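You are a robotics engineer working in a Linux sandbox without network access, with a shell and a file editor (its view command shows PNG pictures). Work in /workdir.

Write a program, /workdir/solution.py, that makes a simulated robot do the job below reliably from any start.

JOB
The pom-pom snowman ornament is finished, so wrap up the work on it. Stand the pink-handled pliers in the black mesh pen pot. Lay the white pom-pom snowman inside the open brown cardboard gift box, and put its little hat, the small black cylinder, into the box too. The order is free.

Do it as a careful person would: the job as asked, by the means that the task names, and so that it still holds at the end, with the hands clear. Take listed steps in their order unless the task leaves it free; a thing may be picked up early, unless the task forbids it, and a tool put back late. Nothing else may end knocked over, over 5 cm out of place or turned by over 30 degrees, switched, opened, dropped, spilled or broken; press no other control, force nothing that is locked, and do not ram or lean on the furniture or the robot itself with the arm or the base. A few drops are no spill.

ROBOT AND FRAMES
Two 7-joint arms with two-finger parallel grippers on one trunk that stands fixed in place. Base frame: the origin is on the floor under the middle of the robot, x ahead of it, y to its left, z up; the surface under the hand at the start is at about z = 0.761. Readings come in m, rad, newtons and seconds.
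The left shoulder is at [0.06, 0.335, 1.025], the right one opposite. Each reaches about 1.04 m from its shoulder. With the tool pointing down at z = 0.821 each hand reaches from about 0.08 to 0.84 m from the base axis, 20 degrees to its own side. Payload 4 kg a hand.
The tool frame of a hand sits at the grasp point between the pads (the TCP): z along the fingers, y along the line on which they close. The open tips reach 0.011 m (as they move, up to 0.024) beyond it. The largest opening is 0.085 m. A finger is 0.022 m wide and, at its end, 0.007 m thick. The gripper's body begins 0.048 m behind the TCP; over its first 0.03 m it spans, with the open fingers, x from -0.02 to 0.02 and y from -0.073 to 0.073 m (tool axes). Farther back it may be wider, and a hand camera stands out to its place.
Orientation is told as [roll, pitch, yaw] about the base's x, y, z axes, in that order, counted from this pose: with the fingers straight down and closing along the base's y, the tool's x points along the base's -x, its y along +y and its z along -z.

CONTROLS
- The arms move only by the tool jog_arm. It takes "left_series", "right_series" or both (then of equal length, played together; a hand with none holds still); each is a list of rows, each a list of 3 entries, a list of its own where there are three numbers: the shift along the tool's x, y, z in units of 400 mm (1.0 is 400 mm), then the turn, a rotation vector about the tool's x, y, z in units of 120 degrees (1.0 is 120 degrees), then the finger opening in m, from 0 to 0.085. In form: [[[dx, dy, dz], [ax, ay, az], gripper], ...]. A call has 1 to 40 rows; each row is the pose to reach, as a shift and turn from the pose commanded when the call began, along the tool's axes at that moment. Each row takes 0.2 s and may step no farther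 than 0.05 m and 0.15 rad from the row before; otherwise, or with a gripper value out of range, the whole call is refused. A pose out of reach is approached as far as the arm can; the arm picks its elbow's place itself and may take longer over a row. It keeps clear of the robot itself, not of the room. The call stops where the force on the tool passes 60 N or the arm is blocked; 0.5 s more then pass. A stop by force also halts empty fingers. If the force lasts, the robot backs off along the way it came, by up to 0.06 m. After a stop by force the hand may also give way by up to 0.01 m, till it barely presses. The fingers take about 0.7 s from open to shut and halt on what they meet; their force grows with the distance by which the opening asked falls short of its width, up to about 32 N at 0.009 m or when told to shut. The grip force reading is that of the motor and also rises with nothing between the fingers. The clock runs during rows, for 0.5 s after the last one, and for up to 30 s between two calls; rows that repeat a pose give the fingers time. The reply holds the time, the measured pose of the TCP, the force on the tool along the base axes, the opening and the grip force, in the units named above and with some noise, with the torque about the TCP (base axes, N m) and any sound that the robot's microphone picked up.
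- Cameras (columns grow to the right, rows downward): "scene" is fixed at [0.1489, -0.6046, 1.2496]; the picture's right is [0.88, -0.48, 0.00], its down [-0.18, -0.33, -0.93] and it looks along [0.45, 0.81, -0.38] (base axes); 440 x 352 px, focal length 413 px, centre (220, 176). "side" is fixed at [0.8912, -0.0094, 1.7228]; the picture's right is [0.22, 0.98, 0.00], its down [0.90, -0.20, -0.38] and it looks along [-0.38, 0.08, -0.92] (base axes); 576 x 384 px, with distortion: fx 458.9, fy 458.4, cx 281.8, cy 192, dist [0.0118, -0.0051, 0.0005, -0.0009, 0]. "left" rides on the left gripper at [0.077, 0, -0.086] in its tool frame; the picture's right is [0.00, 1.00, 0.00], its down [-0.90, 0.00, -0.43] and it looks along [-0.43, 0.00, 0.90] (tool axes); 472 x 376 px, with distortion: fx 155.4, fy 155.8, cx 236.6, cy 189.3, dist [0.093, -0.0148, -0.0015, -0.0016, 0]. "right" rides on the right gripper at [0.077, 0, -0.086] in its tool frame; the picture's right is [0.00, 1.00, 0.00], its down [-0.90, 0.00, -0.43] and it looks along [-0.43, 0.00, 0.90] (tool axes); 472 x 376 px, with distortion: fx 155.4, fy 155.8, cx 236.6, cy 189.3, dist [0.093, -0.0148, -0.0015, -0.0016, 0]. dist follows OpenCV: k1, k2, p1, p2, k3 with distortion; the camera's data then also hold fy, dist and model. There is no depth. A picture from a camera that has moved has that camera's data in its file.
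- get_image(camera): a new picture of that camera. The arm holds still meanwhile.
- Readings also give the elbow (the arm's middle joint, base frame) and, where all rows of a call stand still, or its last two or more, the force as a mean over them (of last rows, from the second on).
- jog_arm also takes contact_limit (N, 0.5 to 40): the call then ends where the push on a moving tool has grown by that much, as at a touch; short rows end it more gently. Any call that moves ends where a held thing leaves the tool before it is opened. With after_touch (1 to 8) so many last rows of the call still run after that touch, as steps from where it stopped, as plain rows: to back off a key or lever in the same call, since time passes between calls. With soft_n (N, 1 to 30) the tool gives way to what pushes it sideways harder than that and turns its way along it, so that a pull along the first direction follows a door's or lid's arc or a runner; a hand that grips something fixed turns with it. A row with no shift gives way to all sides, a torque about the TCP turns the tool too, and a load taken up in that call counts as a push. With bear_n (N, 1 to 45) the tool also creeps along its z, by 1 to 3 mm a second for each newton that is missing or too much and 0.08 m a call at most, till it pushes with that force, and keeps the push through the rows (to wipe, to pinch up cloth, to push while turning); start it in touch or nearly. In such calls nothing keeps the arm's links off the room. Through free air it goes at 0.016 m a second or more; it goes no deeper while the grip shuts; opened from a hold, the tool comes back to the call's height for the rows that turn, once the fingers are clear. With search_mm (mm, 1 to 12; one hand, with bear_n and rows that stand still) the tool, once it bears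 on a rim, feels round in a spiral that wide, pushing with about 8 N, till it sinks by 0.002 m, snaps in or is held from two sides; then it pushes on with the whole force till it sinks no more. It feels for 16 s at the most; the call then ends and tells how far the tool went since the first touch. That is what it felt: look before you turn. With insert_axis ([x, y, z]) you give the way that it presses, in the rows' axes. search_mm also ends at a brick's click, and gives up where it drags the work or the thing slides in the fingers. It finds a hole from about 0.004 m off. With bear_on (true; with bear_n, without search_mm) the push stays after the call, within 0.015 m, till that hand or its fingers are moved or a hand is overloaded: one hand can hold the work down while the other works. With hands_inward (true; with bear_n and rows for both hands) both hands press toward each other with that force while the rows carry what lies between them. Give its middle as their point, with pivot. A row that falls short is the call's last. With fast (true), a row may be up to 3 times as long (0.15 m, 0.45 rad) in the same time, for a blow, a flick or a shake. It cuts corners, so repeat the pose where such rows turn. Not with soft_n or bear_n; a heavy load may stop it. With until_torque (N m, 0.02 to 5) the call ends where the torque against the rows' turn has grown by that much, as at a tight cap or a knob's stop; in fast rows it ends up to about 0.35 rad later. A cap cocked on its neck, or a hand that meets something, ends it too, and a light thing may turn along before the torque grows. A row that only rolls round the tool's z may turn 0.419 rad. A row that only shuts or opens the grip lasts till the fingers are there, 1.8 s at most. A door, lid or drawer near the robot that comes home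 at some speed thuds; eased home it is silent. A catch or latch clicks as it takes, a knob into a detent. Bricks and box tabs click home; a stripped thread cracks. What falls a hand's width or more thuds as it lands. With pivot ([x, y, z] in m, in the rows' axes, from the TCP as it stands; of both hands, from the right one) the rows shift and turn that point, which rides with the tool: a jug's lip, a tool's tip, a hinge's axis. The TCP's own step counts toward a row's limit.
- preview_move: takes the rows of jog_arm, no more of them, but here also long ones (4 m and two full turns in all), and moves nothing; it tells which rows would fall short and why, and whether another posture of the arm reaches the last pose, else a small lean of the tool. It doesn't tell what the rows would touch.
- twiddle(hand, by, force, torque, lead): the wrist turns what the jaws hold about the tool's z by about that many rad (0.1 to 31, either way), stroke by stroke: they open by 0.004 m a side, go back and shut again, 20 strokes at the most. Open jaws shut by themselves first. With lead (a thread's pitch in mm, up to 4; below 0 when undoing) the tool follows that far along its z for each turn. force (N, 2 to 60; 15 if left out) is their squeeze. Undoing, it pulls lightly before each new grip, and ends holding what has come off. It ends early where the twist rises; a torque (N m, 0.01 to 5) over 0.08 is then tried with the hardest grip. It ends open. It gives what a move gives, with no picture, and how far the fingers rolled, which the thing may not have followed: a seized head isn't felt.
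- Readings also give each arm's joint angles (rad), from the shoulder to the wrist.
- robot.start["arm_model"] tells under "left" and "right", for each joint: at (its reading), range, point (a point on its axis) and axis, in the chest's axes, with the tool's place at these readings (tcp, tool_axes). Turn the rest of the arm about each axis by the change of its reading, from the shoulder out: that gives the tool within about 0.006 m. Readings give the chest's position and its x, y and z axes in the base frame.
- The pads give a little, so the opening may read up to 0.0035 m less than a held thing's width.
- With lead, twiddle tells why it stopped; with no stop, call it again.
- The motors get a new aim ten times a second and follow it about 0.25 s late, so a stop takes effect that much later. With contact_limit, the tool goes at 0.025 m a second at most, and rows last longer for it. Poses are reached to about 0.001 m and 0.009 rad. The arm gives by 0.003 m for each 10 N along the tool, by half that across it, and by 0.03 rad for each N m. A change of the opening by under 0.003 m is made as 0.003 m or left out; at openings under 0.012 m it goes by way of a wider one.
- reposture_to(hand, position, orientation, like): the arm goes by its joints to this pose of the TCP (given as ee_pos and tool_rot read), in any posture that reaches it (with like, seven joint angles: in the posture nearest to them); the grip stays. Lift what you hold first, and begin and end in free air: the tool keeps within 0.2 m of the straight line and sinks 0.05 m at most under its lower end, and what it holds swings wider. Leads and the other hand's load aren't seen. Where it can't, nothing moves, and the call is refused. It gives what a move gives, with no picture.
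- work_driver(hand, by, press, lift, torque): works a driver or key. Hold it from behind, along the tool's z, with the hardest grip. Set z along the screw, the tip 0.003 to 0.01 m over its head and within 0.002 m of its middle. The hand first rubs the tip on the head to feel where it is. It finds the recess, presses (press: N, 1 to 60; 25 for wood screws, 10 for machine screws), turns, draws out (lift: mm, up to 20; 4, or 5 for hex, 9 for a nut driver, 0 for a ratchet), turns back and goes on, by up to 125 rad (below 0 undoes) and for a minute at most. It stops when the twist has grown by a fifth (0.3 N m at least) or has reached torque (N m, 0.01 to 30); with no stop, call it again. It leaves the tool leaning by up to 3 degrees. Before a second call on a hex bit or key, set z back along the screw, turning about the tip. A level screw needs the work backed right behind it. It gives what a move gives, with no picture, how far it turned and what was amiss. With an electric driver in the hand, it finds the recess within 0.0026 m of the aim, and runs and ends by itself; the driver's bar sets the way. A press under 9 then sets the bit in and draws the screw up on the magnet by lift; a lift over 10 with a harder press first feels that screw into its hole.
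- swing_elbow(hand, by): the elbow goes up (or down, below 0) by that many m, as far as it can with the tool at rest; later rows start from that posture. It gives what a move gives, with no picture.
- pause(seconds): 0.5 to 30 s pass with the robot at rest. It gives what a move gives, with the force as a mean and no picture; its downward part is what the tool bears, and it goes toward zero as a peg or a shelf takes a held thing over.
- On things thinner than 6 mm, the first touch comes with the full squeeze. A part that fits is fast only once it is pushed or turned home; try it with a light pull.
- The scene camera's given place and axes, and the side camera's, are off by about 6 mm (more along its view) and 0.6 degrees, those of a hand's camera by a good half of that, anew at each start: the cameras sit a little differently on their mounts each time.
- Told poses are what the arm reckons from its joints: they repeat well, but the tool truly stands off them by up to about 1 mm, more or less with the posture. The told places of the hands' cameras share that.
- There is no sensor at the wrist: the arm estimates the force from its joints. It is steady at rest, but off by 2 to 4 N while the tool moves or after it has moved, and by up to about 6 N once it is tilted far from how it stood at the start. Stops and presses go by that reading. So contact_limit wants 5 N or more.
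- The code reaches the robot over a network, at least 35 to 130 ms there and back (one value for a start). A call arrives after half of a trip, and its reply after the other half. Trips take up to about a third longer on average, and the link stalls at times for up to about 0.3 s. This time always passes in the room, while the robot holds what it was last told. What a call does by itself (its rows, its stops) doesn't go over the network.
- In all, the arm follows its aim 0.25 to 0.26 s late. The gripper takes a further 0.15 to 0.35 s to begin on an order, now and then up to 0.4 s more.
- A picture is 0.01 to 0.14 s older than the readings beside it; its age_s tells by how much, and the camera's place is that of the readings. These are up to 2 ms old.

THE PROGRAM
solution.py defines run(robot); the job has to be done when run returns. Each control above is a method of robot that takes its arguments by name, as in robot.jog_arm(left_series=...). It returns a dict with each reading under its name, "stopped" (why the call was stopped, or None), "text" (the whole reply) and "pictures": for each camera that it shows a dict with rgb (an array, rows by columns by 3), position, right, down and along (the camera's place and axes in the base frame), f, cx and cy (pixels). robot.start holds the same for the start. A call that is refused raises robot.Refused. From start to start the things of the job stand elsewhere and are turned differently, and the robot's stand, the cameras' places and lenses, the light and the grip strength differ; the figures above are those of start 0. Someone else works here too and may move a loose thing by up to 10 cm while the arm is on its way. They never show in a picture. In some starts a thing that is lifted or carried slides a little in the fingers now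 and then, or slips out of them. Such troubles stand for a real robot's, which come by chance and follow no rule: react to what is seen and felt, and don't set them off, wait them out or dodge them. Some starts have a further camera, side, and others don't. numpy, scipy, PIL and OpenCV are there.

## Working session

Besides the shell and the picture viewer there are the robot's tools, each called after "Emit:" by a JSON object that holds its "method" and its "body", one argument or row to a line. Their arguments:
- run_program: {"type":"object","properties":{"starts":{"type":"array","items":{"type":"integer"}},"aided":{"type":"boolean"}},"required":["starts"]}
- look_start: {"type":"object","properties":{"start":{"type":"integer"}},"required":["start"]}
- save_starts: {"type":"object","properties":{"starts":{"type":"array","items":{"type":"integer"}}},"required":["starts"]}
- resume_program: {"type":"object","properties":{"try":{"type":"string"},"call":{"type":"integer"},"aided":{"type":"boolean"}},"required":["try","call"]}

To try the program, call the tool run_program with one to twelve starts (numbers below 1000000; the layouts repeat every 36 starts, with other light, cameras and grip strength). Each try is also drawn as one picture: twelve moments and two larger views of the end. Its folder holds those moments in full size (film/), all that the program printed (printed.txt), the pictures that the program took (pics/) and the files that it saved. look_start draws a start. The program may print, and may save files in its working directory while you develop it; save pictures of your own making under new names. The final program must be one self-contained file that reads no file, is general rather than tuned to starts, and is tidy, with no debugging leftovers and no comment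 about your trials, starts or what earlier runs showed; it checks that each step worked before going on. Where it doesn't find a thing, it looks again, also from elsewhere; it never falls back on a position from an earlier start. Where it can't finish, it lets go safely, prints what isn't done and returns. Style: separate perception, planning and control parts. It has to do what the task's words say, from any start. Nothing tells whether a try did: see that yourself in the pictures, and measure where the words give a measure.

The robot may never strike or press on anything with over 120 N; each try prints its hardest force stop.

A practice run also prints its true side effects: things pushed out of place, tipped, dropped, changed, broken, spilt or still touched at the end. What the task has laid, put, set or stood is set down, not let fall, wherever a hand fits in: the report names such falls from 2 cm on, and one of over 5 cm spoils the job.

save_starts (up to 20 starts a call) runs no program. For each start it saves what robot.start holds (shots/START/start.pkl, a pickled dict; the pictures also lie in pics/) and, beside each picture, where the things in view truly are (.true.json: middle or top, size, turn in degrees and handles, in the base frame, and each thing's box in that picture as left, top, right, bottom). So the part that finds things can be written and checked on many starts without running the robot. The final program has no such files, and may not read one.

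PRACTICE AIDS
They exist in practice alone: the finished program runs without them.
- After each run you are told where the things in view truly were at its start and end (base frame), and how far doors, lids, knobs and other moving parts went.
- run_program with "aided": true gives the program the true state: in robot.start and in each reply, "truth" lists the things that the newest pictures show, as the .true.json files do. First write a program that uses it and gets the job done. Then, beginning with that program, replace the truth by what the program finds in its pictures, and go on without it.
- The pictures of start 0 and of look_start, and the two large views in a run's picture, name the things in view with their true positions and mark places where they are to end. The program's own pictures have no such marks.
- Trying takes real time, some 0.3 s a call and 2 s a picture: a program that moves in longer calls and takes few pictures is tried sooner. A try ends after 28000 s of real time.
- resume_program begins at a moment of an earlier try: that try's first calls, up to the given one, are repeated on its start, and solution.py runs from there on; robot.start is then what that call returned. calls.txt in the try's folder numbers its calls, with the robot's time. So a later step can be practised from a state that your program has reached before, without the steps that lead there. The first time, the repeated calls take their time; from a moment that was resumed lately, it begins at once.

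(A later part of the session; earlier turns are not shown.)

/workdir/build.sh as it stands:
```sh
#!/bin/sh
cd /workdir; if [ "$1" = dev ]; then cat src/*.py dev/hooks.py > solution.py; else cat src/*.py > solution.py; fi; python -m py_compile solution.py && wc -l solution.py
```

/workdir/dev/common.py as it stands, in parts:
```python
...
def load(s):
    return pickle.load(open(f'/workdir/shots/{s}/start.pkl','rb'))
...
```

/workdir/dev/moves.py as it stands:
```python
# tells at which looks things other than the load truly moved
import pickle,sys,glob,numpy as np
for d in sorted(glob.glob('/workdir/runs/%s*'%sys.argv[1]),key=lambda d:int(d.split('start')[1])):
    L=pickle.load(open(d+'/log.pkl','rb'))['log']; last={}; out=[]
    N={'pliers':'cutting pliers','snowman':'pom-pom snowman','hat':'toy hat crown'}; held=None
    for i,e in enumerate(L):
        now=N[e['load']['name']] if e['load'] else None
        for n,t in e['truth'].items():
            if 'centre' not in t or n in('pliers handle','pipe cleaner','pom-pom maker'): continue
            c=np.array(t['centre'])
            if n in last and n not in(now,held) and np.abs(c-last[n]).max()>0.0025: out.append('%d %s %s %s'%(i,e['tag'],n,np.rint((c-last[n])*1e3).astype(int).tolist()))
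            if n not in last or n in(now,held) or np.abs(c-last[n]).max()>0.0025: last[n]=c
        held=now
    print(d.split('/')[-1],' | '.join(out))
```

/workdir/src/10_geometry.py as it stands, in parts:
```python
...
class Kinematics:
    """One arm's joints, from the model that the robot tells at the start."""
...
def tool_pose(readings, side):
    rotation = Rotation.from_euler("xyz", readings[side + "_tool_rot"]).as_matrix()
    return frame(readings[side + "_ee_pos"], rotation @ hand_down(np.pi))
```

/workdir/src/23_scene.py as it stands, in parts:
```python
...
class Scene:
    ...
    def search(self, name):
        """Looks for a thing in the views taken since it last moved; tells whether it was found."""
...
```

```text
start 112: the program ran to its end; ended at 147 s after 113 calls; force stops 0; side effects: none; picture: runs/018_start112/film.png
truly, at the start (base frame, m): cutting pliers middle [0.466, 0.049, 0.766], turned 48.0 degrees; pen pot middle [0.907, -0.043, 0.81], turned 147.0 degrees; pom-pom snowman middle [0.536, -0.151, 0.784]; gift box top [0.62, -0.108, 0.766], turned 133.0 degrees; toy hat crown middle [0.458, -0.09, 0.772], turned -142.0 degrees; gift box middle [0.621, -0.109, 0.797], turned 133.0 degrees; pliers handle middle [0.483, 0.035, 0.766], turned to -0.0 degrees (shut 0.0, open 38.0); glue gun middle [0.494, -0.222, 0.81], turned 3.0 degrees; checked ribbon middle [0.674, 0.17, 0.766], its own corners [[0.687, 0.194, 0.763], [0.615, 0.156, 0.761], [0.616, 0.155, 0.77], [0.687, 0.194, 0.772]], 36% lying open; ribbon spool middle [0.682, 0.167, 0.767], turned -69.0 degrees; glue gun trigger middle [0.479, -0.223, 0.791], turned to -0.0 degrees (shut 0.0, open 16.0); pipe cleaner middle [0.691, 0.017, 0.763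]; pipe cleaner middle [0.731, 0.125, 0.763]
truly, at the end (base frame, m): cutting pliers middle [0.921, -0.058, 0.842], turned 177.0 degrees; pen pot middle [0.907, -0.043, 0.81], turned 147.0 degrees; pom-pom snowman middle [0.631, -0.123, 0.796]; gift box top [0.625, -0.11, 0.765], turned 134.0 degrees; toy hat crown middle [0.655, -0.103, 0.776], turned -101.0 degrees; gift box middle [0.625, -0.11, 0.796], turned 134.0 degrees; pliers handle middle [0.927, -0.037, 0.839], turned to -0.0 degrees (shut 0.0, open 38.0); pipe cleaner middle [0.691, 0.017, 0.763]; yarn end middle [0.786, -0.152, 0.776]; pipe cleaner middle [0.731, 0.125, 0.763]; yarn ball middle [0.808, -0.212, 0.806], turned -115.0 degrees; grey second winding arch middle [0.778, 0.194, 0.769], turned to 0.0 degrees (shut 0.0, open 120.0); pom-pom maker middle [0.791, 0.199, 0.771], turned -60.0 degrees; grey first winding arch middle [0.803, 0.204, 0.769], turned to -0.0 degrees (shut 0.0, open 120.0); ribbon spool middle [0.682, 0.167, 0.767], turned -69.0 degrees; brown first winding arch middle [0.854, 0.207, 0.769], turned to 0.0 degrees (shut 0.0, open 120.0)
truly, parts that move: pliers handle turns from 0 (shut) to 38 (open) degrees: -0 at the start, -0 to -0 on the way, -0 at the end; glue gun trigger turns from 0 (shut) to 16 (open) degrees: -0 at the start, -0 to -0 on the way, -0 at the end; grey second winding arch turns from 0 (shut) to 120 (open) degrees: 0 at the start, 0 to 0 on the way, 0 at the end; grey first winding arch turns from 0 (shut) to 120 (open) degrees: -0 at the start, -0 to -0 on the way, -0 at the end; brown second winding arch turns from 0 (shut) to 120 (open) degrees: -0 at the start, -0 to -0 on the way, -0 at the end; wire stand turns from 0 (shut) to 100 (open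) degrees: -0 at the start, -0 to -0 on the way, -0 at the end; heat switch slides from 0 (shut) to 5 (open) mm: -0 at the start, -0 to -0 on the way, -0 at the end; brown first winding arch turns from 0 (shut) to 120 (open) degrees: 0 at the start, 0 to 0 on the way, 0 at the end
Done: the hat into the box.
Done: the snowman into the box.
Done: the pliers into the pot.
t 147 looks 38 cpu 34

start 114: the program ran to its end; ended at 175 s after 126 calls; force stops 0; side effects: none; picture: runs/018_start114/film.png
truly, at the start (base frame, m): cutting pliers middle [0.591, 0.196, 0.766], turned 48.0 degrees; pen pot middle [0.943, 0.1, 0.81], turned 162.0 degrees; pom-pom snowman middle [0.606, -0.08, 0.784]; gift box top [0.731, -0.052, 0.765], turned -23.0 degrees; toy hat crown middle [0.512, 0.119, 0.772], turned 135.0 degrees; gift box middle [0.731, -0.052, 0.796], turned -23.0 degrees; glue gun middle [0.564, -0.152, 0.81], turned 3.0 degrees; glue gun trigger middle [0.55, -0.152, 0.791], turned to -0.0 degrees (shut 0.0, open 16.0)
truly, at the end (base frame, m): cutting pliers middle [0.957, 0.085, 0.843], turned 180.0 degrees; pen pot middle [0.943, 0.1, 0.81], turned 162.0 degrees; pom-pom snowman middle [0.73, -0.048, 0.791]; gift box top [0.731, -0.052, 0.765], turned -23.0 degrees; toy hat crown middle [0.755, -0.034, 0.776], turned 110.0 degrees; gift box middle [0.731, -0.052, 0.796], turned -23.0 degrees; pliers handle middle [0.962, 0.106, 0.84], turned to 0.0 degrees (shut 0.0, open 38.0); pipe cleaner middle [0.802, 0.195, 0.763]; pipe cleaner middle [0.761, 0.088, 0.763]; grey second winding arch middle [0.849, 0.265, 0.769], turned to 0.0 degrees (shut 0.0, open 120.0); pom-pom maker middle [0.862, 0.27, 0.771], turned -60.0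 degrees; ribbon spool middle [0.753, 0.238, 0.767], turned -69.0 degrees; grey first winding arch middle [0.874, 0.274, 0.769], turned to -0.0 degrees (shut 0.0, open 120.0); checked ribbon middle [0.745, 0.241, 0.766], its own corners [[0.757, 0.265, 0.763], [0.686, 0.226, 0.761], [0.686, 0.226, 0.77], [0.757, 0.265, 0.772]], 36% lying open; brown first winding arch middle [0.925, 0.278, 0.769], turned to 0.0 degrees (shut 0.0, open 120.0); pom-pom maker middle [0.911, 0.287, 0.771], turned -115.0 degrees
truly, parts that move: glue gun trigger turns from 0 (shut) to 16 (open) degrees: -0 at the start, -0 to -0 on the way, -0 at the end; pliers handle turns from 0 (shut) to 38 (open) degrees: -0 at the start, -0 to -0 on the way, 0 at the end; grey second winding arch turns from 0 (shut) to 120 (open) degrees: 0 at the start, 0 to 0 on the way, 0 at the end; grey first winding arch turns from 0 (shut) to 120 (open) degrees: -0 at the start, -0 to -0 on the way, -0 at the end; wire stand turns from 0 (shut) to 100 (open) degrees: -0 at the start, -0 to -0 on the way, -0 at the end; heat switch slides from 0 (shut) to 5 (open) mm: -0 at the start, -0 to -0 on the way, -0 at the end; brown first winding arch turns from 0 (shut) to 120 (open) degrees: 0 at the start, 0 to 0 on the way, 0 at the end; brown second winding arch turns from 0 (shut) to 120 (open) degrees: -0 at the start, -0 to -0 on the way, -0 at the end
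Setback with the hat: the cameras show the hat out of place.
Done: the hat into the box.
Done: the snowman into the box.
Done: the pliers into the pot.
t 174 looks 43 cpu 38
```

```bash
cd /workdir && ls runs/018_start111; cat runs/018_start111/printed.txt; tail -12 runs/018_start111/calls.log | cut -c1-260; tail -5 runs/018_start111/calls.txt | cut -c1-200; free -m; df -h /workdir | tail -1; du -sh runs; dmesg 2>/dev/null | tail -5
```

```text
calls.log
calls.txt
film
film.png
pics
printed.txt
solution.py
Setback with the hat: the cameras show the hat out of place.
Setback with the pliers: the left hand did not get through (stopped in row 4 (left hand): the held thing left the tool; the commanded pose is now the measured one).
138 pick l 1  [537, 85, 834] [0, 0, 165] q [0.5, 0.7, 0.0, 1.5, -0.0, 0.9, -0.2] F [-1, -1, -2] w 0.0704 0.0  
142 pick l 3 G [537, 86, 783] [0, 0, 165] q [0.5, 0.8, 0.0, 1.5, -0.0, 0.8, -0.2] F [-2, -3, 0] w 0.0704 0.0 stopped in row 3 (left hand): the force on the tool changed by as much as was asked; the commanded pose now lies on the row's line, as far along as the
   look 35 ['left'] 
143 pick l 1  [538, 86, 786] [-1, 0, 165] q [0.5, 0.8, 0.0, 1.5, -0.0, 0.8, -0.2] F [-3, 1, 5] w 0.0536 20.7  
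144 pick/rise l 6  [538, 86, 856] [0, 0, 165] q [0.5, 0.7, 0.0, 1.5, -0.0, 1.0, -0.2] F [-2, -1, -2] w 0.0365 0.0 stopped in row 4 (left hand): the held thing left the tool; the commanded pose is now the measured one 
146 recover l 1  [538, 86, 857] [0, 0, 165] q [0.5, 0.7, 0.0, 1.5, -0.0, 1.0, -0.2] F [-2, -1, -2] w 0.0184 0.2  
147 recover/rise l 3  [538, 86, 906] [0, 0, 165] q [0.5, 0.7, 0.0, 1.4, -0.0, 1.1, -0.2] F [-2, -1, -2] w 0.0184 0.1  
   look 36 ['left', 'scene', 'side'] 
      search pliers 3 views ([504, 103, 766], 'tilt', 0, 'agree 0.73', '') true [504, 90, 767]
      plan pliers ('left', np.float64(0.07), [], 'tilt', 7) 0.6s
152 pick l 2  [542, 95, 938] [0, -7, 167] q [0.5, 0.7, 0.0, 1.2, -0.1, 1.4, -0.2] F [-1, -2, 1] w 0.0701 0.0  
   look 37 ['left'] 
103 147.1 s get_image
104 147.2 s get_image
105 147.3 s get_image
106 152.1 s jog_arm
107 152.2 s get_image
               total        used        free      shared  buff/cache   available
Mem:            3984         340        3364          13         507        3644
Swap:              0           0           0
/dev/vda        252G  5.7G   76G   7% /
3.7G	runs
```

```bash
cd /workdir && grep -n "plan pliers" runs/018_start109/calls.log | head -3; awk '/plan pliers/{f=1} f' runs/018_start109/calls.log | sed 's/, /,/g' | cut -c1-230 | tail -32
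```

```text
78:      plan pliers ('left', np.float64(0.07), [], 'tilt', 7) 0.5s
82:      plan pliers ('left', np.float64(0.07), [], 'tilt', 7) 0.6s
96:      plan pliers ('left', np.float64(0.07708603676309699), [], 'tilt', 7) 0.5s
      search pliers 3 views ([719,62,766],'tilt',0,'agree 0.76','spread',4,'') true [708,57,771]
      plan pliers ('left',np.float64(0.07708603676309699),[],'tilt',7) 0.5s
131 pick l 1  [716,44,937] [0,7,105] q [0.4,1.1,0.0,0.3,-0.1,1.6,0.9] F [2,-1,-2] w 0.0769 0.1  
   look 32 ['left'] 
      plan pliers ('left',np.float64(0.07708603676309699),[],'tilt',21) 0.7s
134 pick l 3  [733,13,898] [0,21,106] q [0.3,1.1,-0.1,0.7,-0.2,1.2,1.0] F [0,-1,-1] w 0.0769 0.0  
   look 33 ['left'] 
135 pick l 3  [733,12,843] [0,21,105] q [0.3,1.1,-0.1,0.7,-0.2,1.1,1.1] F [1,-3,0] w 0.0769 0.1  
   look 34 ['left'] 
136 pick l 1  [732,15,837] [0,21,105] q [0.3,1.1,-0.1,0.8,-0.2,1.1,1.1] F [0,-2,-2] w 0.0769 0.1  
139 pick l 3 G [732,15,783] [0,21,106] q [0.3,1.2,-0.1,0.8,-0.2,1.0,1.1] F [0,-3,1] w 0.0769 0.0  
   look 35 ['left'] 
140 pick l 1  [734,15,787] [-1,21,106] q [0.3,1.2,-0.1,0.8,-0.2,1.0,1.1] F [2,-3,2] w 0.0536 41.5  
142 pick/rise l 6  [733,15,902] [0,21,106] q [0.3,1.1,-0.1,0.7,-0.2,1.2,1.0] F [1,-2,-3] w 0.0536 42.2  
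   look 36 ['left'] load pliers seen True merit 0.61 slid 0 d[0,0,0] [0,0,0]
143 place/rise l 1  [733,15,907] [0,21,106] q [0.3,1.1,-0.1,0.7,-0.2,1.2,1.0] F [1,-1,-3] w 0.0536 42.1  
146 place l 10  [708,251,953] [0,39,169] q [0.2,0.5,0.1,1.7,-0.4,0.2,0.5] F [2,-1,-2] w 0.0536 41.7  
   look 37 ['left','scene','side'] load pliers seen True merit 0.63 slid 0 d[0,0,0] [0,0,0]
149 place l 11  [825,230,1019] [-180,75,-10] q [-0.0,1.1,-0.2,1.7,0.1,-1.5,0.1] F [2,0,-4] w 0.0536 41.6  
   look 38 ['left','scene','side'] load pliers seen True merit 0.62 slid 0 d[0,0,0] [0,0,0]
151 place l 1  [825,229,1010] [179,74,-11] q [-0.0,1.1,-0.2,1.7,0.1,-1.5,0.1] F [1,-1,-2] w 0.0536 42.1  
   look 39 ['left'] load pliers seen True merit 0.62 slid 0 d[0,0,0] [0,0,0]
152 place l 1  [825,231,1008] [-179,75,-10] q [-0.0,1.1,-0.2,1.7,0.2,-1.5,0.1] F [2,-2,-1] w 0.0536 41.6  
154 place l 2 G [825,229,972] [-179,75,-10] q [-0.0,1.2,-0.2,1.7,0.2,-1.5,0.1] F [2,0,-2] w 0.0536 41.5  
   look 40 ['left','scene','side'] load pliers seen True merit 0.63 slid 0 d[0,0,0] [0,0,0]
157 place l 4 G [825,229,899] [179,75,-11] q [-0.0,1.3,-0.2,1.6,0.2,-1.6,0.1] F [1,-2,-2] w 0.0536 41.5  
   look 41 ['left','scene','side'] load pliers seen True merit 0.62 slid 0 d[0,0,0] [0,0,0]
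159 place/let_go l 1  [825,229,900] [179,75,-11] q [-0.0,1.3,-0.2,1.6,0.2,-1.6,0.1] F [1,-2,-1] w 0.0725 0.0  
161 place l 7  [734,245,890] [180,73,-10] q [-0.0,1.4,-0.2,1.9,0.2,-1.9,0.2] F [0,-1,-2] w 0.0725 0.0 stopped in row 7 (left hand): the arm was blocked; the commanded pose is now the measured one 
164 recover/rise l 8  [735,245,1030] [180,73,-10] q [-0.1,1.0,-0.2,2.0,0.2,-1.7,0.2] F [2,1,-3] w 0.0725 0.1  
   look 42 ['left','scene','side'] 
      search pliers 3 views ([837,254,843],'tilt',85,'agree 0.41','stowed') true [836,219,844]
```

```bash
cd /workdir && python - <<'EOF'
import glob,re,collections
rows=[]
for f in glob.glob('runs/01[0-8]*/calls.log'):
    for l in open(f):
        m=re.search(r'q \[(.*?)\]',l)
        if m:
            q=[float(x) for x in m[1].split(',')]
            if abs(q[5])>=1.85 or 'blocked' in l: rows.append((f.split('/')[1],l.replace(', ',',')[:150]))
for r in rows[-30:]: print(*r)
print(len(rows))
import pickle
s=pickle.load(open('shots/0/start.pkl','rb')); print(s['arm_model']['left']['range'])
EOF
tail -8 runs/018_start109/calls.txt; ls runs/018_start109/film
```

```text
018_start142 185 place l 10 G [759,140,978] [179,54,19] q [1.1,1.7,1.1,1.3,-1.7,-1.1,0.1] F [-4,3,-6] w 0.0539 26.8 stopped in row 7 (left hand): the arm was block
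018_start142 206 place l 10 G [759,137,975] [179,55,20] q [1.1,1.7,1.0,1.3,-1.6,-1.2,0.0] F [-4,2,-6] w 0.0536 26.6 stopped in row 7 (left hand): the arm was block
016_start31 104 place r 5  [669,-142,942] [1,-11,-141] q [0.4,1.1,0.5,0.3,-0.3,1.9,0.5] F [0,-1,0] w 0.0229 2.8  

014_start4 86 place r 7  [602,-115,935] [-7,-16,-134] q [0.5,1.1,0.6,0.6,-0.4,1.9,0.6] F [-2,0,1] w 0.0243 33.6  

018_start109 161 place l 7  [734,245,890] [180,73,-10] q [-0.0,1.4,-0.2,1.9,0.2,-1.9,0.2] F [0,-1,-2] w 0.0725 0.0 stopped in row 7 (left hand): the arm was blocke
011_start34 129 place l 7  [670,175,886] [135,79,-64] q [0.1,1.3,-0.1,2.1,0.2,-1.9,0.1] F [0,2,0] w 0.0724 0.0  

013_start2 78  l 8  [555,-19,903] [0,-40,78] q [0.9,1.2,0.1,0.5,0.5,1.9,1.0] F [0,-2,-2] w 0.054 34.7  

013_start2 104  l 8  [557,-19,906] [0,-40,79] q [0.9,1.2,0.1,0.4,0.4,1.9,1.0] F [0,-3,-1] w 0.0359 0.0  

013_start2 142  l 8  [576,-21,904] [0,-33,85] q [0.8,1.3,0.3,0.1,0.2,2.1,1.0] F [-1,-2,-1] w 0.054 34.6  left hand out of reach,approached as far as the arm can:
013_start2 143  l 1  [576,-21,904] [0,-33,85] q [0.8,1.3,0.3,0.1,0.2,2.1,1.0] F [-1,-3,0] w 0.0699 0.1  heard: thud

013_start2 157  l 8  [576,-7,903] [0,-40,82] q [0.9,1.3,0.4,0.2,0.3,2.0,1.1] F [-1,-3,0] w 0.054 35.2  

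013_start2 179  l 8  [578,-6,901] [0,-40,82] q [0.9,1.4,0.6,0.1,0.0,2.0,1.1] F [-1,-2,-1] w 0.0544 34.9  

013_start2 200  l 8  [580,-7,901] [0,-39,83] q [0.8,1.4,0.6,0.1,0.0,2.1,1.1] F [0,-2,-1] w 0.054 34.8  

013_start2 221  l 8  [580,-6,900] [0,-38,85] q [0.8,1.4,0.6,0.1,0.0,2.1,1.1] F [0,-4,-1] w 0.054 35.1  

013_start2 223  l 1  [580,-7,901] [-1,-37,85] q [0.8,1.4,0.6,0.1,0.0,2.1,1.1] F [0,-3,1] w 0.0699 0.1  heard: thud

013_start2 237  l 8  [584,7,900] [0,-40,82] q [0.9,1.3,0.5,0.3,0.1,1.9,1.1] F [0,-3,-1] w 0.0544 35.0  

16
[[-3.05433, 3.05433], [-2.19911, 2.19911], [-3.05433, 3.05433], [0.03491, 2.53073], [-3.05433, 3.05433], [-2.04204, 2.04204], [-3.05433, 3.05433]]
124 157.5 s get_image
125 157.6 s get_image
126 159.2 s jog_arm
127 161.3 s jog_arm
128 163.5 s jog_arm
129 163.5 s get_image
130 163.6 s get_image
131 163.7 s get_image
00_0s.png
01_14s.png
02_38s.png
03_56s.png
04_68s.png
05_80s.png
06_92s.png
07_103s.png
08_123s.png
09_142s.png
10_154s.png
11_164s.png
```

```bash
cd /workdir && awk '/plan pliers/{f=1} f' runs/018_start142/calls.log | sed 's/, /,/g; s/stopped in row/STOP/; s/ q \[[^]]*\]//' | cut -c1-170 | tail -75
```

```text
127 pick l 3 G [831,242,782] [0,14,-168] F [-2,0,1] w 0.0703 0.0  
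   look 30 ['left'] 
128 pick l 1  [831,242,783] [0,14,-168] F [1,0,2] w 0.0514 26.8  
130 pick/rise l 7  [830,243,904] [0,14,-168] F [0,0,1] w 0.0364 0.0 STOP 7 (left hand): the held thing left the tool; the commanded pose is now the measured one 
132 recover l 1  [830,243,904] [0,14,-168] F [0,0,1] w 0.0185 0.0  
   look 31 ['left','scene','side'] 
      search pliers 3 views ([851,229,766],'tilt',0,'agree 0.64','') true [848,238,768]
      plan pliers ('left',np.float64(0.07),[],'tilt',28) 0.8s
137 pick l 3  [887,241,941] [0,28,-162] F [-2,0,-2] w 0.0703 0.0  
   look 32 ['left'] 
      plan pliers ('left',np.float64(0.07),[],'tilt',28) 0.7s
139 pick l 2  [888,240,900] [0,28,-163] F [0,0,-2] w 0.0703 0.0  
   look 33 ['left'] 
141 pick l 3  [889,240,844] [0,28,-163] F [-1,0,-2] w 0.0703 0.0  
   look 34 ['left'] 
142 pick l 1  [888,241,837] [0,28,-164] F [0,0,-1] w 0.0703 0.0  
144 pick l 3 G [888,239,782] [0,28,-164] F [-1,2,-1] w 0.0703 0.1  
   look 35 ['left'] 
146 pick l 1  [888,239,783] [0,28,-164] F [0,0,-1] w 0.0536 26.6  
148 pick/rise l 7  [889,241,907] [0,28,-164] F [-2,0,-2] w 0.0364 0.0 STOP 7 (left hand): the held thing left the tool; the commanded pose is now the measured one heard: 
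149 recover l 1  [889,241,907] [0,28,-164] F [-1,0,-1] w 0.0185 0.0  
   look 36 ['left','scene','side'] 
      search pliers 3 views ([888,244,766],'tilt',0,'agree 0.57','') true [884,253,769]
      plan pliers ('left',np.float64(0.07),[],'tilt',35) 0.5s
154 pick l 2  [912,256,941] [0,35,-155] F [-1,2,-2] w 0.07 0.0  
   look 37 ['left'] 
      plan pliers ('left',np.float64(0.07),[],'tilt',35) 0.6s
156 pick l 2  [913,256,902] [0,35,-156] F [-2,1,-2] w 0.07 0.0  
   look 38 ['left'] 
157 pick l 3  [913,256,842] [0,35,-157] F [-2,1,-2] w 0.07 0.0  
   look 39 ['left'] 
158 pick l 1  [912,257,838] [0,35,-157] F [-2,1,-3] w 0.07 0.1  
161 pick l 3 G [913,256,782] [0,35,-157] F [-1,-1,0] w 0.07 0.0  
   look 40 ['left'] 
162 pick l 1  [913,255,783] [0,35,-157] F [0,-2,-2] w 0.0539 27.5  
165 pick/rise l 7  [913,255,907] [0,35,-157] F [-1,-2,-5] w 0.0539 27.0  
   look 41 ['left'] load pliers seen True merit 0.68 slid 0 d[0,0,0] [0,0,0]
169 place l 8  [648,96,922] [0,40,-160] F [-3,0,-5] w 0.0539 26.7  
   look 42 ['left','scene','side'] load pliers seen True merit 0.68 slid 0 d[0,0,0] [0,0,0]
174 place l 20  [760,138,1126] [180,55,19] F [-4,2,-7] w 0.0539 26.8  
   look 43 ['left','scene','side'] load pliers seen True merit 0.67 slid 0 d[0,0,0] [0,0,0]
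176 place l 1  [760,137,1115] [-180,55,21] F [-3,1,-8] w 0.0539 26.8  
   look 44 ['left'] load pliers seen True merit 0.67 slid 0 d[0,0,0] [0,0,0]
177 place l 1  [760,136,1114] [180,55,20] F [-2,1,-9] w 0.0539 26.9  
179 place l 2 G [760,137,1079] [-180,55,20] F [-3,2,-8] w 0.0539 26.8  
   look 45 ['left','scene','side'] load pliers seen True merit 0.67 slid 0 d[0,0,0] [0,0,0]
185 place l 10 G [759,140,978] [179,54,19] F [-4,3,-6] w 0.0539 26.8 STOP 7 (left hand): the arm was blocked; the commanded pose is now the measured one 
187 recover/rise l 8  [759,139,1129] [179,54,19] F [-2,3,-7] w 0.0539 26.7  
   look 46 ['left','scene','side'] load pliers seen True merit 0.67 slid 0 d[0,0,0] [0,0,0]
192 place l 17  [648,97,920] [0,40,-160] F [-2,-1,-5] w 0.0536 27.1  
   look 47 ['left','scene','side'] load pliers seen True merit 0.68 slid 0 d[0,0,0] [0,0,0]
196 place l 16  [760,138,1125] [180,55,20] F [-3,2,-8] w 0.0536 27.0  
   look 48 ['left','scene','side'] load pliers seen True merit 0.66 slid 0 d[0,0,0] [0,0,0]
198 place l 1  [761,138,1117] [180,55,20] F [-3,4,-7] w 0.0536 26.4  
   look 49 ['left'] load pliers seen True merit 0.65 slid 0 d[0,0,0] [0,0,0]
198 place l 1  [761,137,1113] [-180,55,20] F [-4,2,-7] w 0.0536 26.9  
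200 place l 2 G [760,137,1079] [-180,55,20] F [-2,2,-9] w 0.0536 26.6  
   look 50 ['left','scene','side'] load pliers seen True merit 0.66 slid 0 d[0,0,0] [0,0,0]
206 place l 10 G [759,137,975] [179,55,20] F [-4,2,-6] w 0.0536 26.6 STOP 7 (left hand): the arm was blocked (forearm on something outside); the commanded pose is now the
208 recover/rise l 8  [758,137,1128] [179,55,20] F [-2,1,-8] w 0.0536 26.4  
   look 51 ['left','scene','side'] load pliers seen True merit 0.65 slid 0 d[0,0,0] [0,0,0]
213 place l 18  [648,97,920] [0,40,-160] F [-2,0,-5] w 0.0536 26.4  
   look 52 ['left','scene','side'] load pliers seen True merit 0.68 slid 0 d[0,0,0] [0,0,0]
218 place l 16  [760,136,1125] [-180,55,20] F [-3,3,-7] w 0.0532 26.4  
   look 53 ['left','scene','side'] load pliers seen True merit 0.63 slid 0 d[0,0,0] [0,0,0]
219 place l 1  [760,138,1116] [-180,55,20] F [-3,3,-7] w 0.0532 27.0  
   look 54 ['left'] load pliers seen True merit 0.63 slid 0 d[0,0,0] [0,0,0]
220 place l 1  [760,137,1115] [179,55,20] F [-1,1,-8] w 0.0532 26.9  
222 place l 2 G [759,138,1079] [-180,55,20] F [-4,3,-7] w 0.0532 26.7  
   look 55 ['left','scene','side'] load pliers seen True merit 0.63 slid 0 d[0,0,0] [0,0,0]
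225 place l 10 G [760,138,1036] [-180,55,20] F [-4,1,-6] w 0.036 0.2 STOP 3 (left hand): the held thing left the tool; the commanded pose is now the measured one 
226 recover l 1  [760,138,1036] [-180,55,20] F [-4,2,-6] w 0.0178 0.1  
227 recover/rise l 5  [760,138,1126] [-180,55,20] F [-4,3,-7] w 0.0178 0.0  
   look 56 ['left','scene','side'] 
      search pliers 3 views ([778,141,834],'tilt',123,'agree 0.73','stowed') true [784,137,835]
```

```bash
cd /workdir && grep -E "^(162|165|169|174|176|179|185|187|192|196) " runs/018_start142/calls.log | sed 's/, /,/g' | cut -c1-330; ls runs/018_start142/film; python - <<'EOF'
import sys; sys.path.insert(0,'dev')
import pickle,numpy as np,cv2
L=pickle.load(open('runs/018_start142/log.pkl','rb'))['log']
for i in (41,42,43,45,46): print(i,L[i]['readings']['left_elbow'],L[i]['readings']['left_joint angles'])
ims=[L[i]['pics']['scene']['rgb'] for i in (42,45)]; side=[cv2.resize(L[i]['pics']['side']['rgb'],(440,293)) for i in (42,45)]
cv2.imwrite('view/a.png',np.vstack([np.hstack(ims),np.hstack(side)])[...,::-1])
EOF
```

```text
162 pick l 1  [913,255,783] [0,35,-157] q [0.3,1.3,0.3,0.6,0.1,0.8,-0.7] F [0,-2,-2] w 0.0539 27.5  
165 pick/rise l 7  [913,255,907] [0,35,-157] q [0.3,1.2,0.3,0.5,0.1,1.0,-0.7] F [-1,-2,-5] w 0.0539 27.0  
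169 place l 8  [648,96,922] [0,40,-160] q [1.0,0.7,0.6,1.6,0.3,0.5,-1.2] F [-3,0,-5] w 0.0539 26.7  
174 place l 20  [760,138,1126] [180,55,19] q [1.2,1.5,1.3,1.5,-1.5,-0.9,-0.0] F [-4,2,-7] w 0.0539 26.8  
176 place l 1  [760,137,1115] [-180,55,21] q [1.1,1.5,1.3,1.5,-1.5,-0.9,0.0] F [-3,1,-8] w 0.0539 26.8  
179 place l 2 G [760,137,1079] [-180,55,20] q [1.1,1.6,1.2,1.5,-1.6,-0.9,-0.0] F [-3,2,-8] w 0.0539 26.8  
185 place l 10 G [759,140,978] [179,54,19] q [1.1,1.7,1.1,1.3,-1.7,-1.1,0.1] F [-4,3,-6] w 0.0539 26.8 stopped in row 7 (left hand): the arm was blocked; the commanded pose is now the measured one 
187 recover/rise l 8  [759,139,1129] [179,54,19] q [1.1,1.5,1.3,1.5,-1.5,-0.9,0.0] F [-2,3,-7] w 0.0539 26.7  
192 place l 17  [648,97,920] [0,40,-160] q [1.2,0.9,1.1,1.6,-0.4,0.5,-0.6] F [-2,-1,-5] w 0.0536 27.1  
196 place l 16  [760,138,1125] [180,55,20] q [1.1,1.4,1.1,1.5,-1.4,-1.0,0.0] F [-3,2,-8] w 0.0536 27.0  
00_0s.png
01_24s.png
02_53s.png
03_66s.png
04_85s.png
05_105s.png
06_128s.png
07_149s.png
08_174s.png
09_192s.png
10_213s.png
11_227s.png
41 [0.4391, 0.233, 1.1799] [0.265, 1.189, 0.293, 0.461, 0.094, 0.995, -0.654]
42 [0.214, 0.0971, 1.34] [1.011, 0.717, 0.609, 1.604, 0.342, 0.515, -1.227]
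43 [0.2401, -0.05, 1.0452] [1.152, 1.508, 1.274, 1.522, -1.491, -0.904, -0.005]
45 [0.244, -0.048, 1.0111] [1.14, 1.59, 1.234, 1.487, -1.555, -0.949, -0.002]
46 [0.243, -0.0481, 1.0501] [1.143, 1.496, 1.255, 1.506, -1.504, -0.934, 0.021]
```

View /workdir/view/a.png

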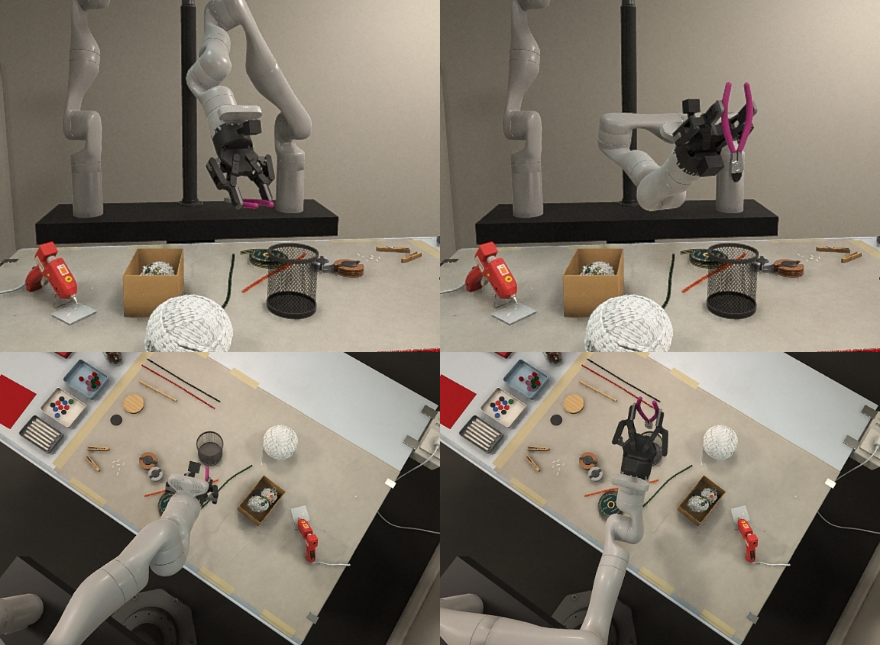

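```bash
cd /workdir && ./build.sh >/dev/null && cat > dev/wristz.py <<'EOF'
import sys; sys.path.insert(0,'/workdir')
import glob,re,pickle,numpy as np, solution as S
s=pickle.load(open('/workdir/shots/0/start.pkl','rb')); M={k[0]:S.Kinematics(s,k) for k in S.SIDES}
print('hand length',M['l'].hand_length,M['l'].upper_arm,M['l'].forearm)
out=[]
for f in sorted(sum((glob.glob('/workdir/runs/%s*/calls.log'%p) for p in sys.argv[1:]),[])):
    best=(9,); q2=0
    for l in open(f):
        m=re.search(r'(\S+) ([lr]) \d+ G? ?\[(.*?)\] \[(.*?)\] q \[(.*?)\]',l)
        if not m: continue
        p,r,q=(np.array(eval(m[k]),float) for k in (3,4,5))
        T=S.tool_pose({'x_ee_pos':p/1e3,'x_tool_rot':r*S.DEG},'x'); w=T[:3,3]-M[m[2]].hand_length*T[:3,2]
        q2=max(q2,abs(q[2]))
        if w[2]<best[0]: best=(w[2],m[1],np.degrees(np.arcsin(T[2,2])).round(),q.tolist())
    out.append((round(best[0]-0.761,3),f.split('/')[3],*best[1:],q2))
for o in sorted(out)[:22]: print(*o)
print(len(out),np.percentile([o[0] for o in out],[25,50,75]),'elbow twist',np.percentile([o[-1] for o in out],[25,50,75,90,100]))
EOF
python dev/wristz.py 014 015 016 018 011 010
```

```text
hand length 0.30950014798198044 0.42074986706251966 0.3144448026878187
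0.035 018_start142 place 36.0 [1.1, 1.7, 1.1, 1.3, -1.7, -1.1, 0.1] 1.3
0.039 018_start109 place 17.0 [-0.0, 1.4, -0.2, 1.9, 0.2, -1.9, 0.2] 0.7
0.083 011_start34 place 8.0 [0.1, 1.3, -0.1, 2.1, 0.2, -1.9, 0.1] 0.7
0.117 010_start13 place 1.0 [-0.7, 1.2, -0.2, 2.1, -0.1, -1.8, 0.2] 0.7
0.118 011_start1 place 1.0 [-0.1, 1.2, -0.2, 2.1, 0.2, -1.6, 0.2] 0.7
0.136 011_start18 place -1.0 [0.5, 1.5, 0.3, 0.6, -0.2, -0.5, -0.1] 1.1
0.142 018_start126 place/let_go -2.0 [0.5, 1.5, 0.3, 0.6, -0.2, -0.5, -0.1] 0.9
0.152 014_start8 place -6.0 [0.2, 1.1, 0.1, 1.8, -0.0, -1.2, -0.0] 0.4
0.152 015_start20 place/let_go -6.0 [0.4, 1.2, 0.0, 1.3, -0.0, -0.8, 0.0] 0.8
0.152 018_start108 place -6.0 [0.2, 1.1, 0.1, 1.8, 0.0, -1.2, -0.1] 0.7
0.152 018_start114 place/let_go -6.0 [-0.1, 1.4, -0.8, 1.2, 0.3, -0.7, 0.6] 0.8
0.153 011_start2 place -6.0 [0.1, 1.3, -0.3, 1.1, 0.1, -0.7, 0.2] 0.8
0.153 014_start10 place/let_go -6.0 [0.3, 1.4, 0.0, 0.7, 0.1, -0.5, -0.1] 0.4
0.153 014_start2 place -6.0 [0.1, 1.3, -0.3, 1.1, 0.1, -0.7, 0.3] 0.8
0.153 014_start6 place -6.0 [-0.1, 1.4, -0.8, 1.2, 0.3, -0.6, 0.7] 0.8
0.153 015_start11 place -6.0 [-0.1, 1.1, -0.3, 1.9, 0.1, -1.3, 0.2] 0.8
0.153 015_start15 place -6.0 [0.2, 1.2, -0.1, 1.4, 0.1, -0.9, 0.1] 0.7
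0.153 015_start17 place/let_go -6.0 [0.3, 1.3, -0.2, 0.9, 0.0, -0.6, 0.2] 0.7
0.153 015_start19 place -6.0 [0.3, 1.2, 0.2, 1.2, -0.1, -0.8, -0.1] 1.0
0.153 015_start21 place -6.0 [-0.9, 1.2, -0.4, 1.7, 0.2, -1.1, 0.3] 1.2
0.153 015_start25 place/let_go -6.0 [0.2, 1.4, -0.3, 0.8, 0.1, -0.5, 0.2] 0.7
0.153 016_start21 place -6.0 [-0.8, 1.1, -0.2, 1.7, 0.2, -1.1, 0.1] 0.8
54 [0.153  0.153  0.1885] elbow twist [0.7   0.8   0.975 1.1   2.   ]/workdir/dev/wristz.py:14: RuntimeWarning: invalid value encountered in arcsin
  if w[2]<best[0]: best=(w[2],m[1],np.degrees(np.arcsin(T[2,2])).round(),q.tolist())
```

```bash
cd /workdir && awk '/plan pliers/{f=1} f' runs/018_start110/calls.log | sed 's/, /,/g; s/stopped in row/STOP/; s/ q \[[^]]*\]//' | cut -c1-170 | head -32; python dev/moves.py 018_start110; python dev/brief.py 018 | cut -c1-200 | head -60
```

```text
      plan pliers ('left',np.float64(0.07),[],'tilt',0) 0.8s
107 pick/use r 19  [384,-480,1340] [0,35,156] F [1,-1,2] w 0.0584 0.0  
111 pick l 17  [555,-20,936] [0,0,78] F [0,-1,0] w 0.0704 0.0  
   look 27 ['left'] 
      plan pliers ('left',np.float64(0.07),[],'tilt',0) 0.8s
114 pick l 1  [554,-21,897] [0,0,78] F [0,0,-1] w 0.0704 0.1  
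   look 28 ['left'] 
115 pick l 3  [554,-22,840] [0,0,78] F [1,-1,0] w 0.0704 0.0  
   look 29 ['left'] 
116 pick l 1  [554,-22,835] [0,0,78] F [1,-1,-1] w 0.0704 0.0  
119 pick l 3 G [554,-21,788] [0,0,78] F [0,0,0] w 0.0704 0.4 STOP 3 (left hand): the force on the tool changed by as much as was asked; the commanded pose now lies on the
120 recover/rise l 6  [553,-21,897] [0,0,78] F [0,0,-1] w 0.0704 0.1  
   look 30 ['left','scene','side'] 
      UNCONFIRMED pliers sight 1.00 agree 0.54 shift 42
      search pliers 3 views ([534,-21,766],'tilt',0,'agree 0.71','spread',4,'') true [522,-26,766]
      plan pliers ('right',np.float64(0.07708603676309699),[],'tilt',0) 0.7s
128 pick/use l 17  [380,343,1340] [0,35,-178] F [0,-1,-1] w 0.0704 0.0  
133 pick r 17  [543,-59,935] [0,0,105] F [1,-1,3] w 0.0776 0.0  
   look 31 ['right'] 
      plan pliers ('right',np.float64(0.07708603676309699),[],'tilt',0) 0.8s
135 pick r 2  [543,-58,896] [0,0,105] F [1,-1,2] w 0.0776 0.1  
   look 32 ['right'] 
136 pick r 3  [542,-59,840] [0,0,105] F [3,-1,3] w 0.0776 0.1  
   look 33 ['right'] 
137 pick r 1  [542,-59,835] [0,0,105] F [2,0,2] w 0.0776 0.1  
140 pick r 3 G [542,-59,780] [0,0,105] F [0,0,4] w 0.0776 0.0  
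   look 34 ['right'] 
142 pick r 1  [542,-59,781] [0,0,105] F [0,0,5] w 0.054 42.2  
144 pick/rise r 7  [542,-60,903] [0,0,105] F [0,0,-2] w 0.054 43.0  
   look 35 ['right'] load pliers seen True merit 0.79 slid 0 d[0,0,0] [0,0,0]
149 place r 16  [834,2,978] [0,40,-160] F [1,1,1] w 0.054 42.9  
   look 36 ['right','scene','side'] load pliers seen True merit 0.79 slid 0 d[0,0,0] [0,0,0]
018_start110 30 recover cutting pliers [-30, -43, 0]
== 018_start108 hat 0.77-0.85 s0 sno 0.50-0.62 s9 pli 0.73-0.78 s0 | 
== 018_start109 hat 0.23-0.61 s24 sno 0.43-0.48 s10 pli 0.61-0.63 s0 | 
    look 9 ['right'] load hat seen True merit 0.57 slid 24 d[-15,0,-19] [0,0,0]
    124 pick/rise l 7  [726,43,885] [0,7,105] F [0,-3,0] w 0.0363 0.1 stopped in row 6 (left hand): the held thing left the tool; the commanded pose is now the measured one 
    161 place l 7  [734,245,890] [180,73,-10] F [0,-1,-2] w 0.0725 0.0 stopped in row 7 (left hand): the arm was blocked; the commanded pose is now the measured one 
    search pliers 3 views ([837,254,843],'tilt',85,'agree 0.41','stowed') true [836,219,844]
== 018_start110 hat 0.44-0.89 s0 sno 0.51-0.60 s0 pli 0.78-0.79 s0 | 
    119 pick l 3 G [554,-21,788] [0,0,78] F [0,0,0] w 0.0704 0.4 stopped in row 3 (left hand): the force on the tool changed by as much as was asked; the commanded pose now lies on the row's lin
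    look 30 UNCONFIRMED pliers sight 1.00 agree 0.54 shift 42
== 018_start111 hat 0.39-0.69 s0 sno 0.57-0.62 s0 | 
    look 8 UNCONFIRMED hat sight 1.00 agree 0.71 shift 13
    look 9 UNCONFIRMED hat sight 1.00 agree 0.71 shift 12
    142 pick l 3 G [537,86,783] [0,0,165] F [-2,-3,0] w 0.0704 0.0 stopped in row 3 (left hand): the force on the tool changed by as much as was asked; the commanded pose now lies on the row's l
    144 pick/rise l 6  [538,86,856] [0,0,165] F [-2,-1,-2] w 0.0365 0.0 stopped in row 4 (left hand): the held thing left the tool; the commanded pose is now the measured one 
== 018_start112 hat 0.72-0.89 s0 sno 0.50-0.60 s21 pli 0.67-0.70 s0 | 
    look 25 ['right'] load snowman seen True merit 0.53 slid 21 d[2,0,-14] [0,22,0]
== 018_start113 hat 0.44-0.84 s0 sno 0.44-0.58 s0 pli 0.76-0.78 s0 | 
== 018_start114 hat 0.73-0.89 s0 sno 0.32-0.54 s0 pli 0.74-0.78 s0 | 
    look 8 UNCONFIRMED hat sight 1.00 agree 0.00 shift 37
    look 8 search hat 1 views NOT FOUND true [458,78,772]
== 018_start121 hat 0.58-0.88 s0 sno 0.44-0.53 s11 pli 0.68-0.77 s0 | 
    112 pick/rise l 7  [428,538,847] [0,0,127] F [-2,1,0] w 0.0356 0.1 stopped in row 4 (left hand): the held thing left the tool; the commanded pose is now the measured one 
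== 018_start122 hat 0.51-0.87 s0 sno 0.26-0.64 s11 pli 0.68-0.73 s0 | 
== 018_start126 hat 0.46-0.84 s0 sno 0.51-0.68 s11 pli 0.58-0.66 s12 | 
== 018_start142 hat 0.25-0.82 s0 sno 0.40-0.52 s8 pli 0.63-0.68 s0 | 
    130 pick/rise l 7  [830,243,904] [0,14,-168] F [0,0,1] w 0.0364 0.0 stopped in row 7 (left hand): the held thing left the tool; the commanded pose is now the measured one 
    148 pick/rise l 7  [889,241,907] [0,28,-164] F [-2,0,-2] w 0.0364 0.0 stopped in row 7 (left hand): the held thing left the tool; the commanded pose is now the measured one heard: thud
    185 place l 10 G [759,140,978] [179,54,19] F [-4,3,-6] w 0.0539 26.8 stopped in row 7 (left hand): the arm was blocked; the commanded pose is now the measured one 
    206 place l 10 G [759,137,975] [179,55,20] F [-4,2,-6] w 0.0536 26.6 stopped in row 7 (left hand): the arm was blocked (forearm on something outside); the commanded pose is now the measured 
    225 place l 10 G [760,138,1036] [-180,55,20] F [-4,1,-6] w 0.036 0.2 stopped in row 3 (left hand): the held thing left the tool; the commanded pose is now the measured one 
== 018_start143 hat 0.52-0.85 s0 sno 0.44-0.54 s8 pli 0.72-0.74 s0 | 
```

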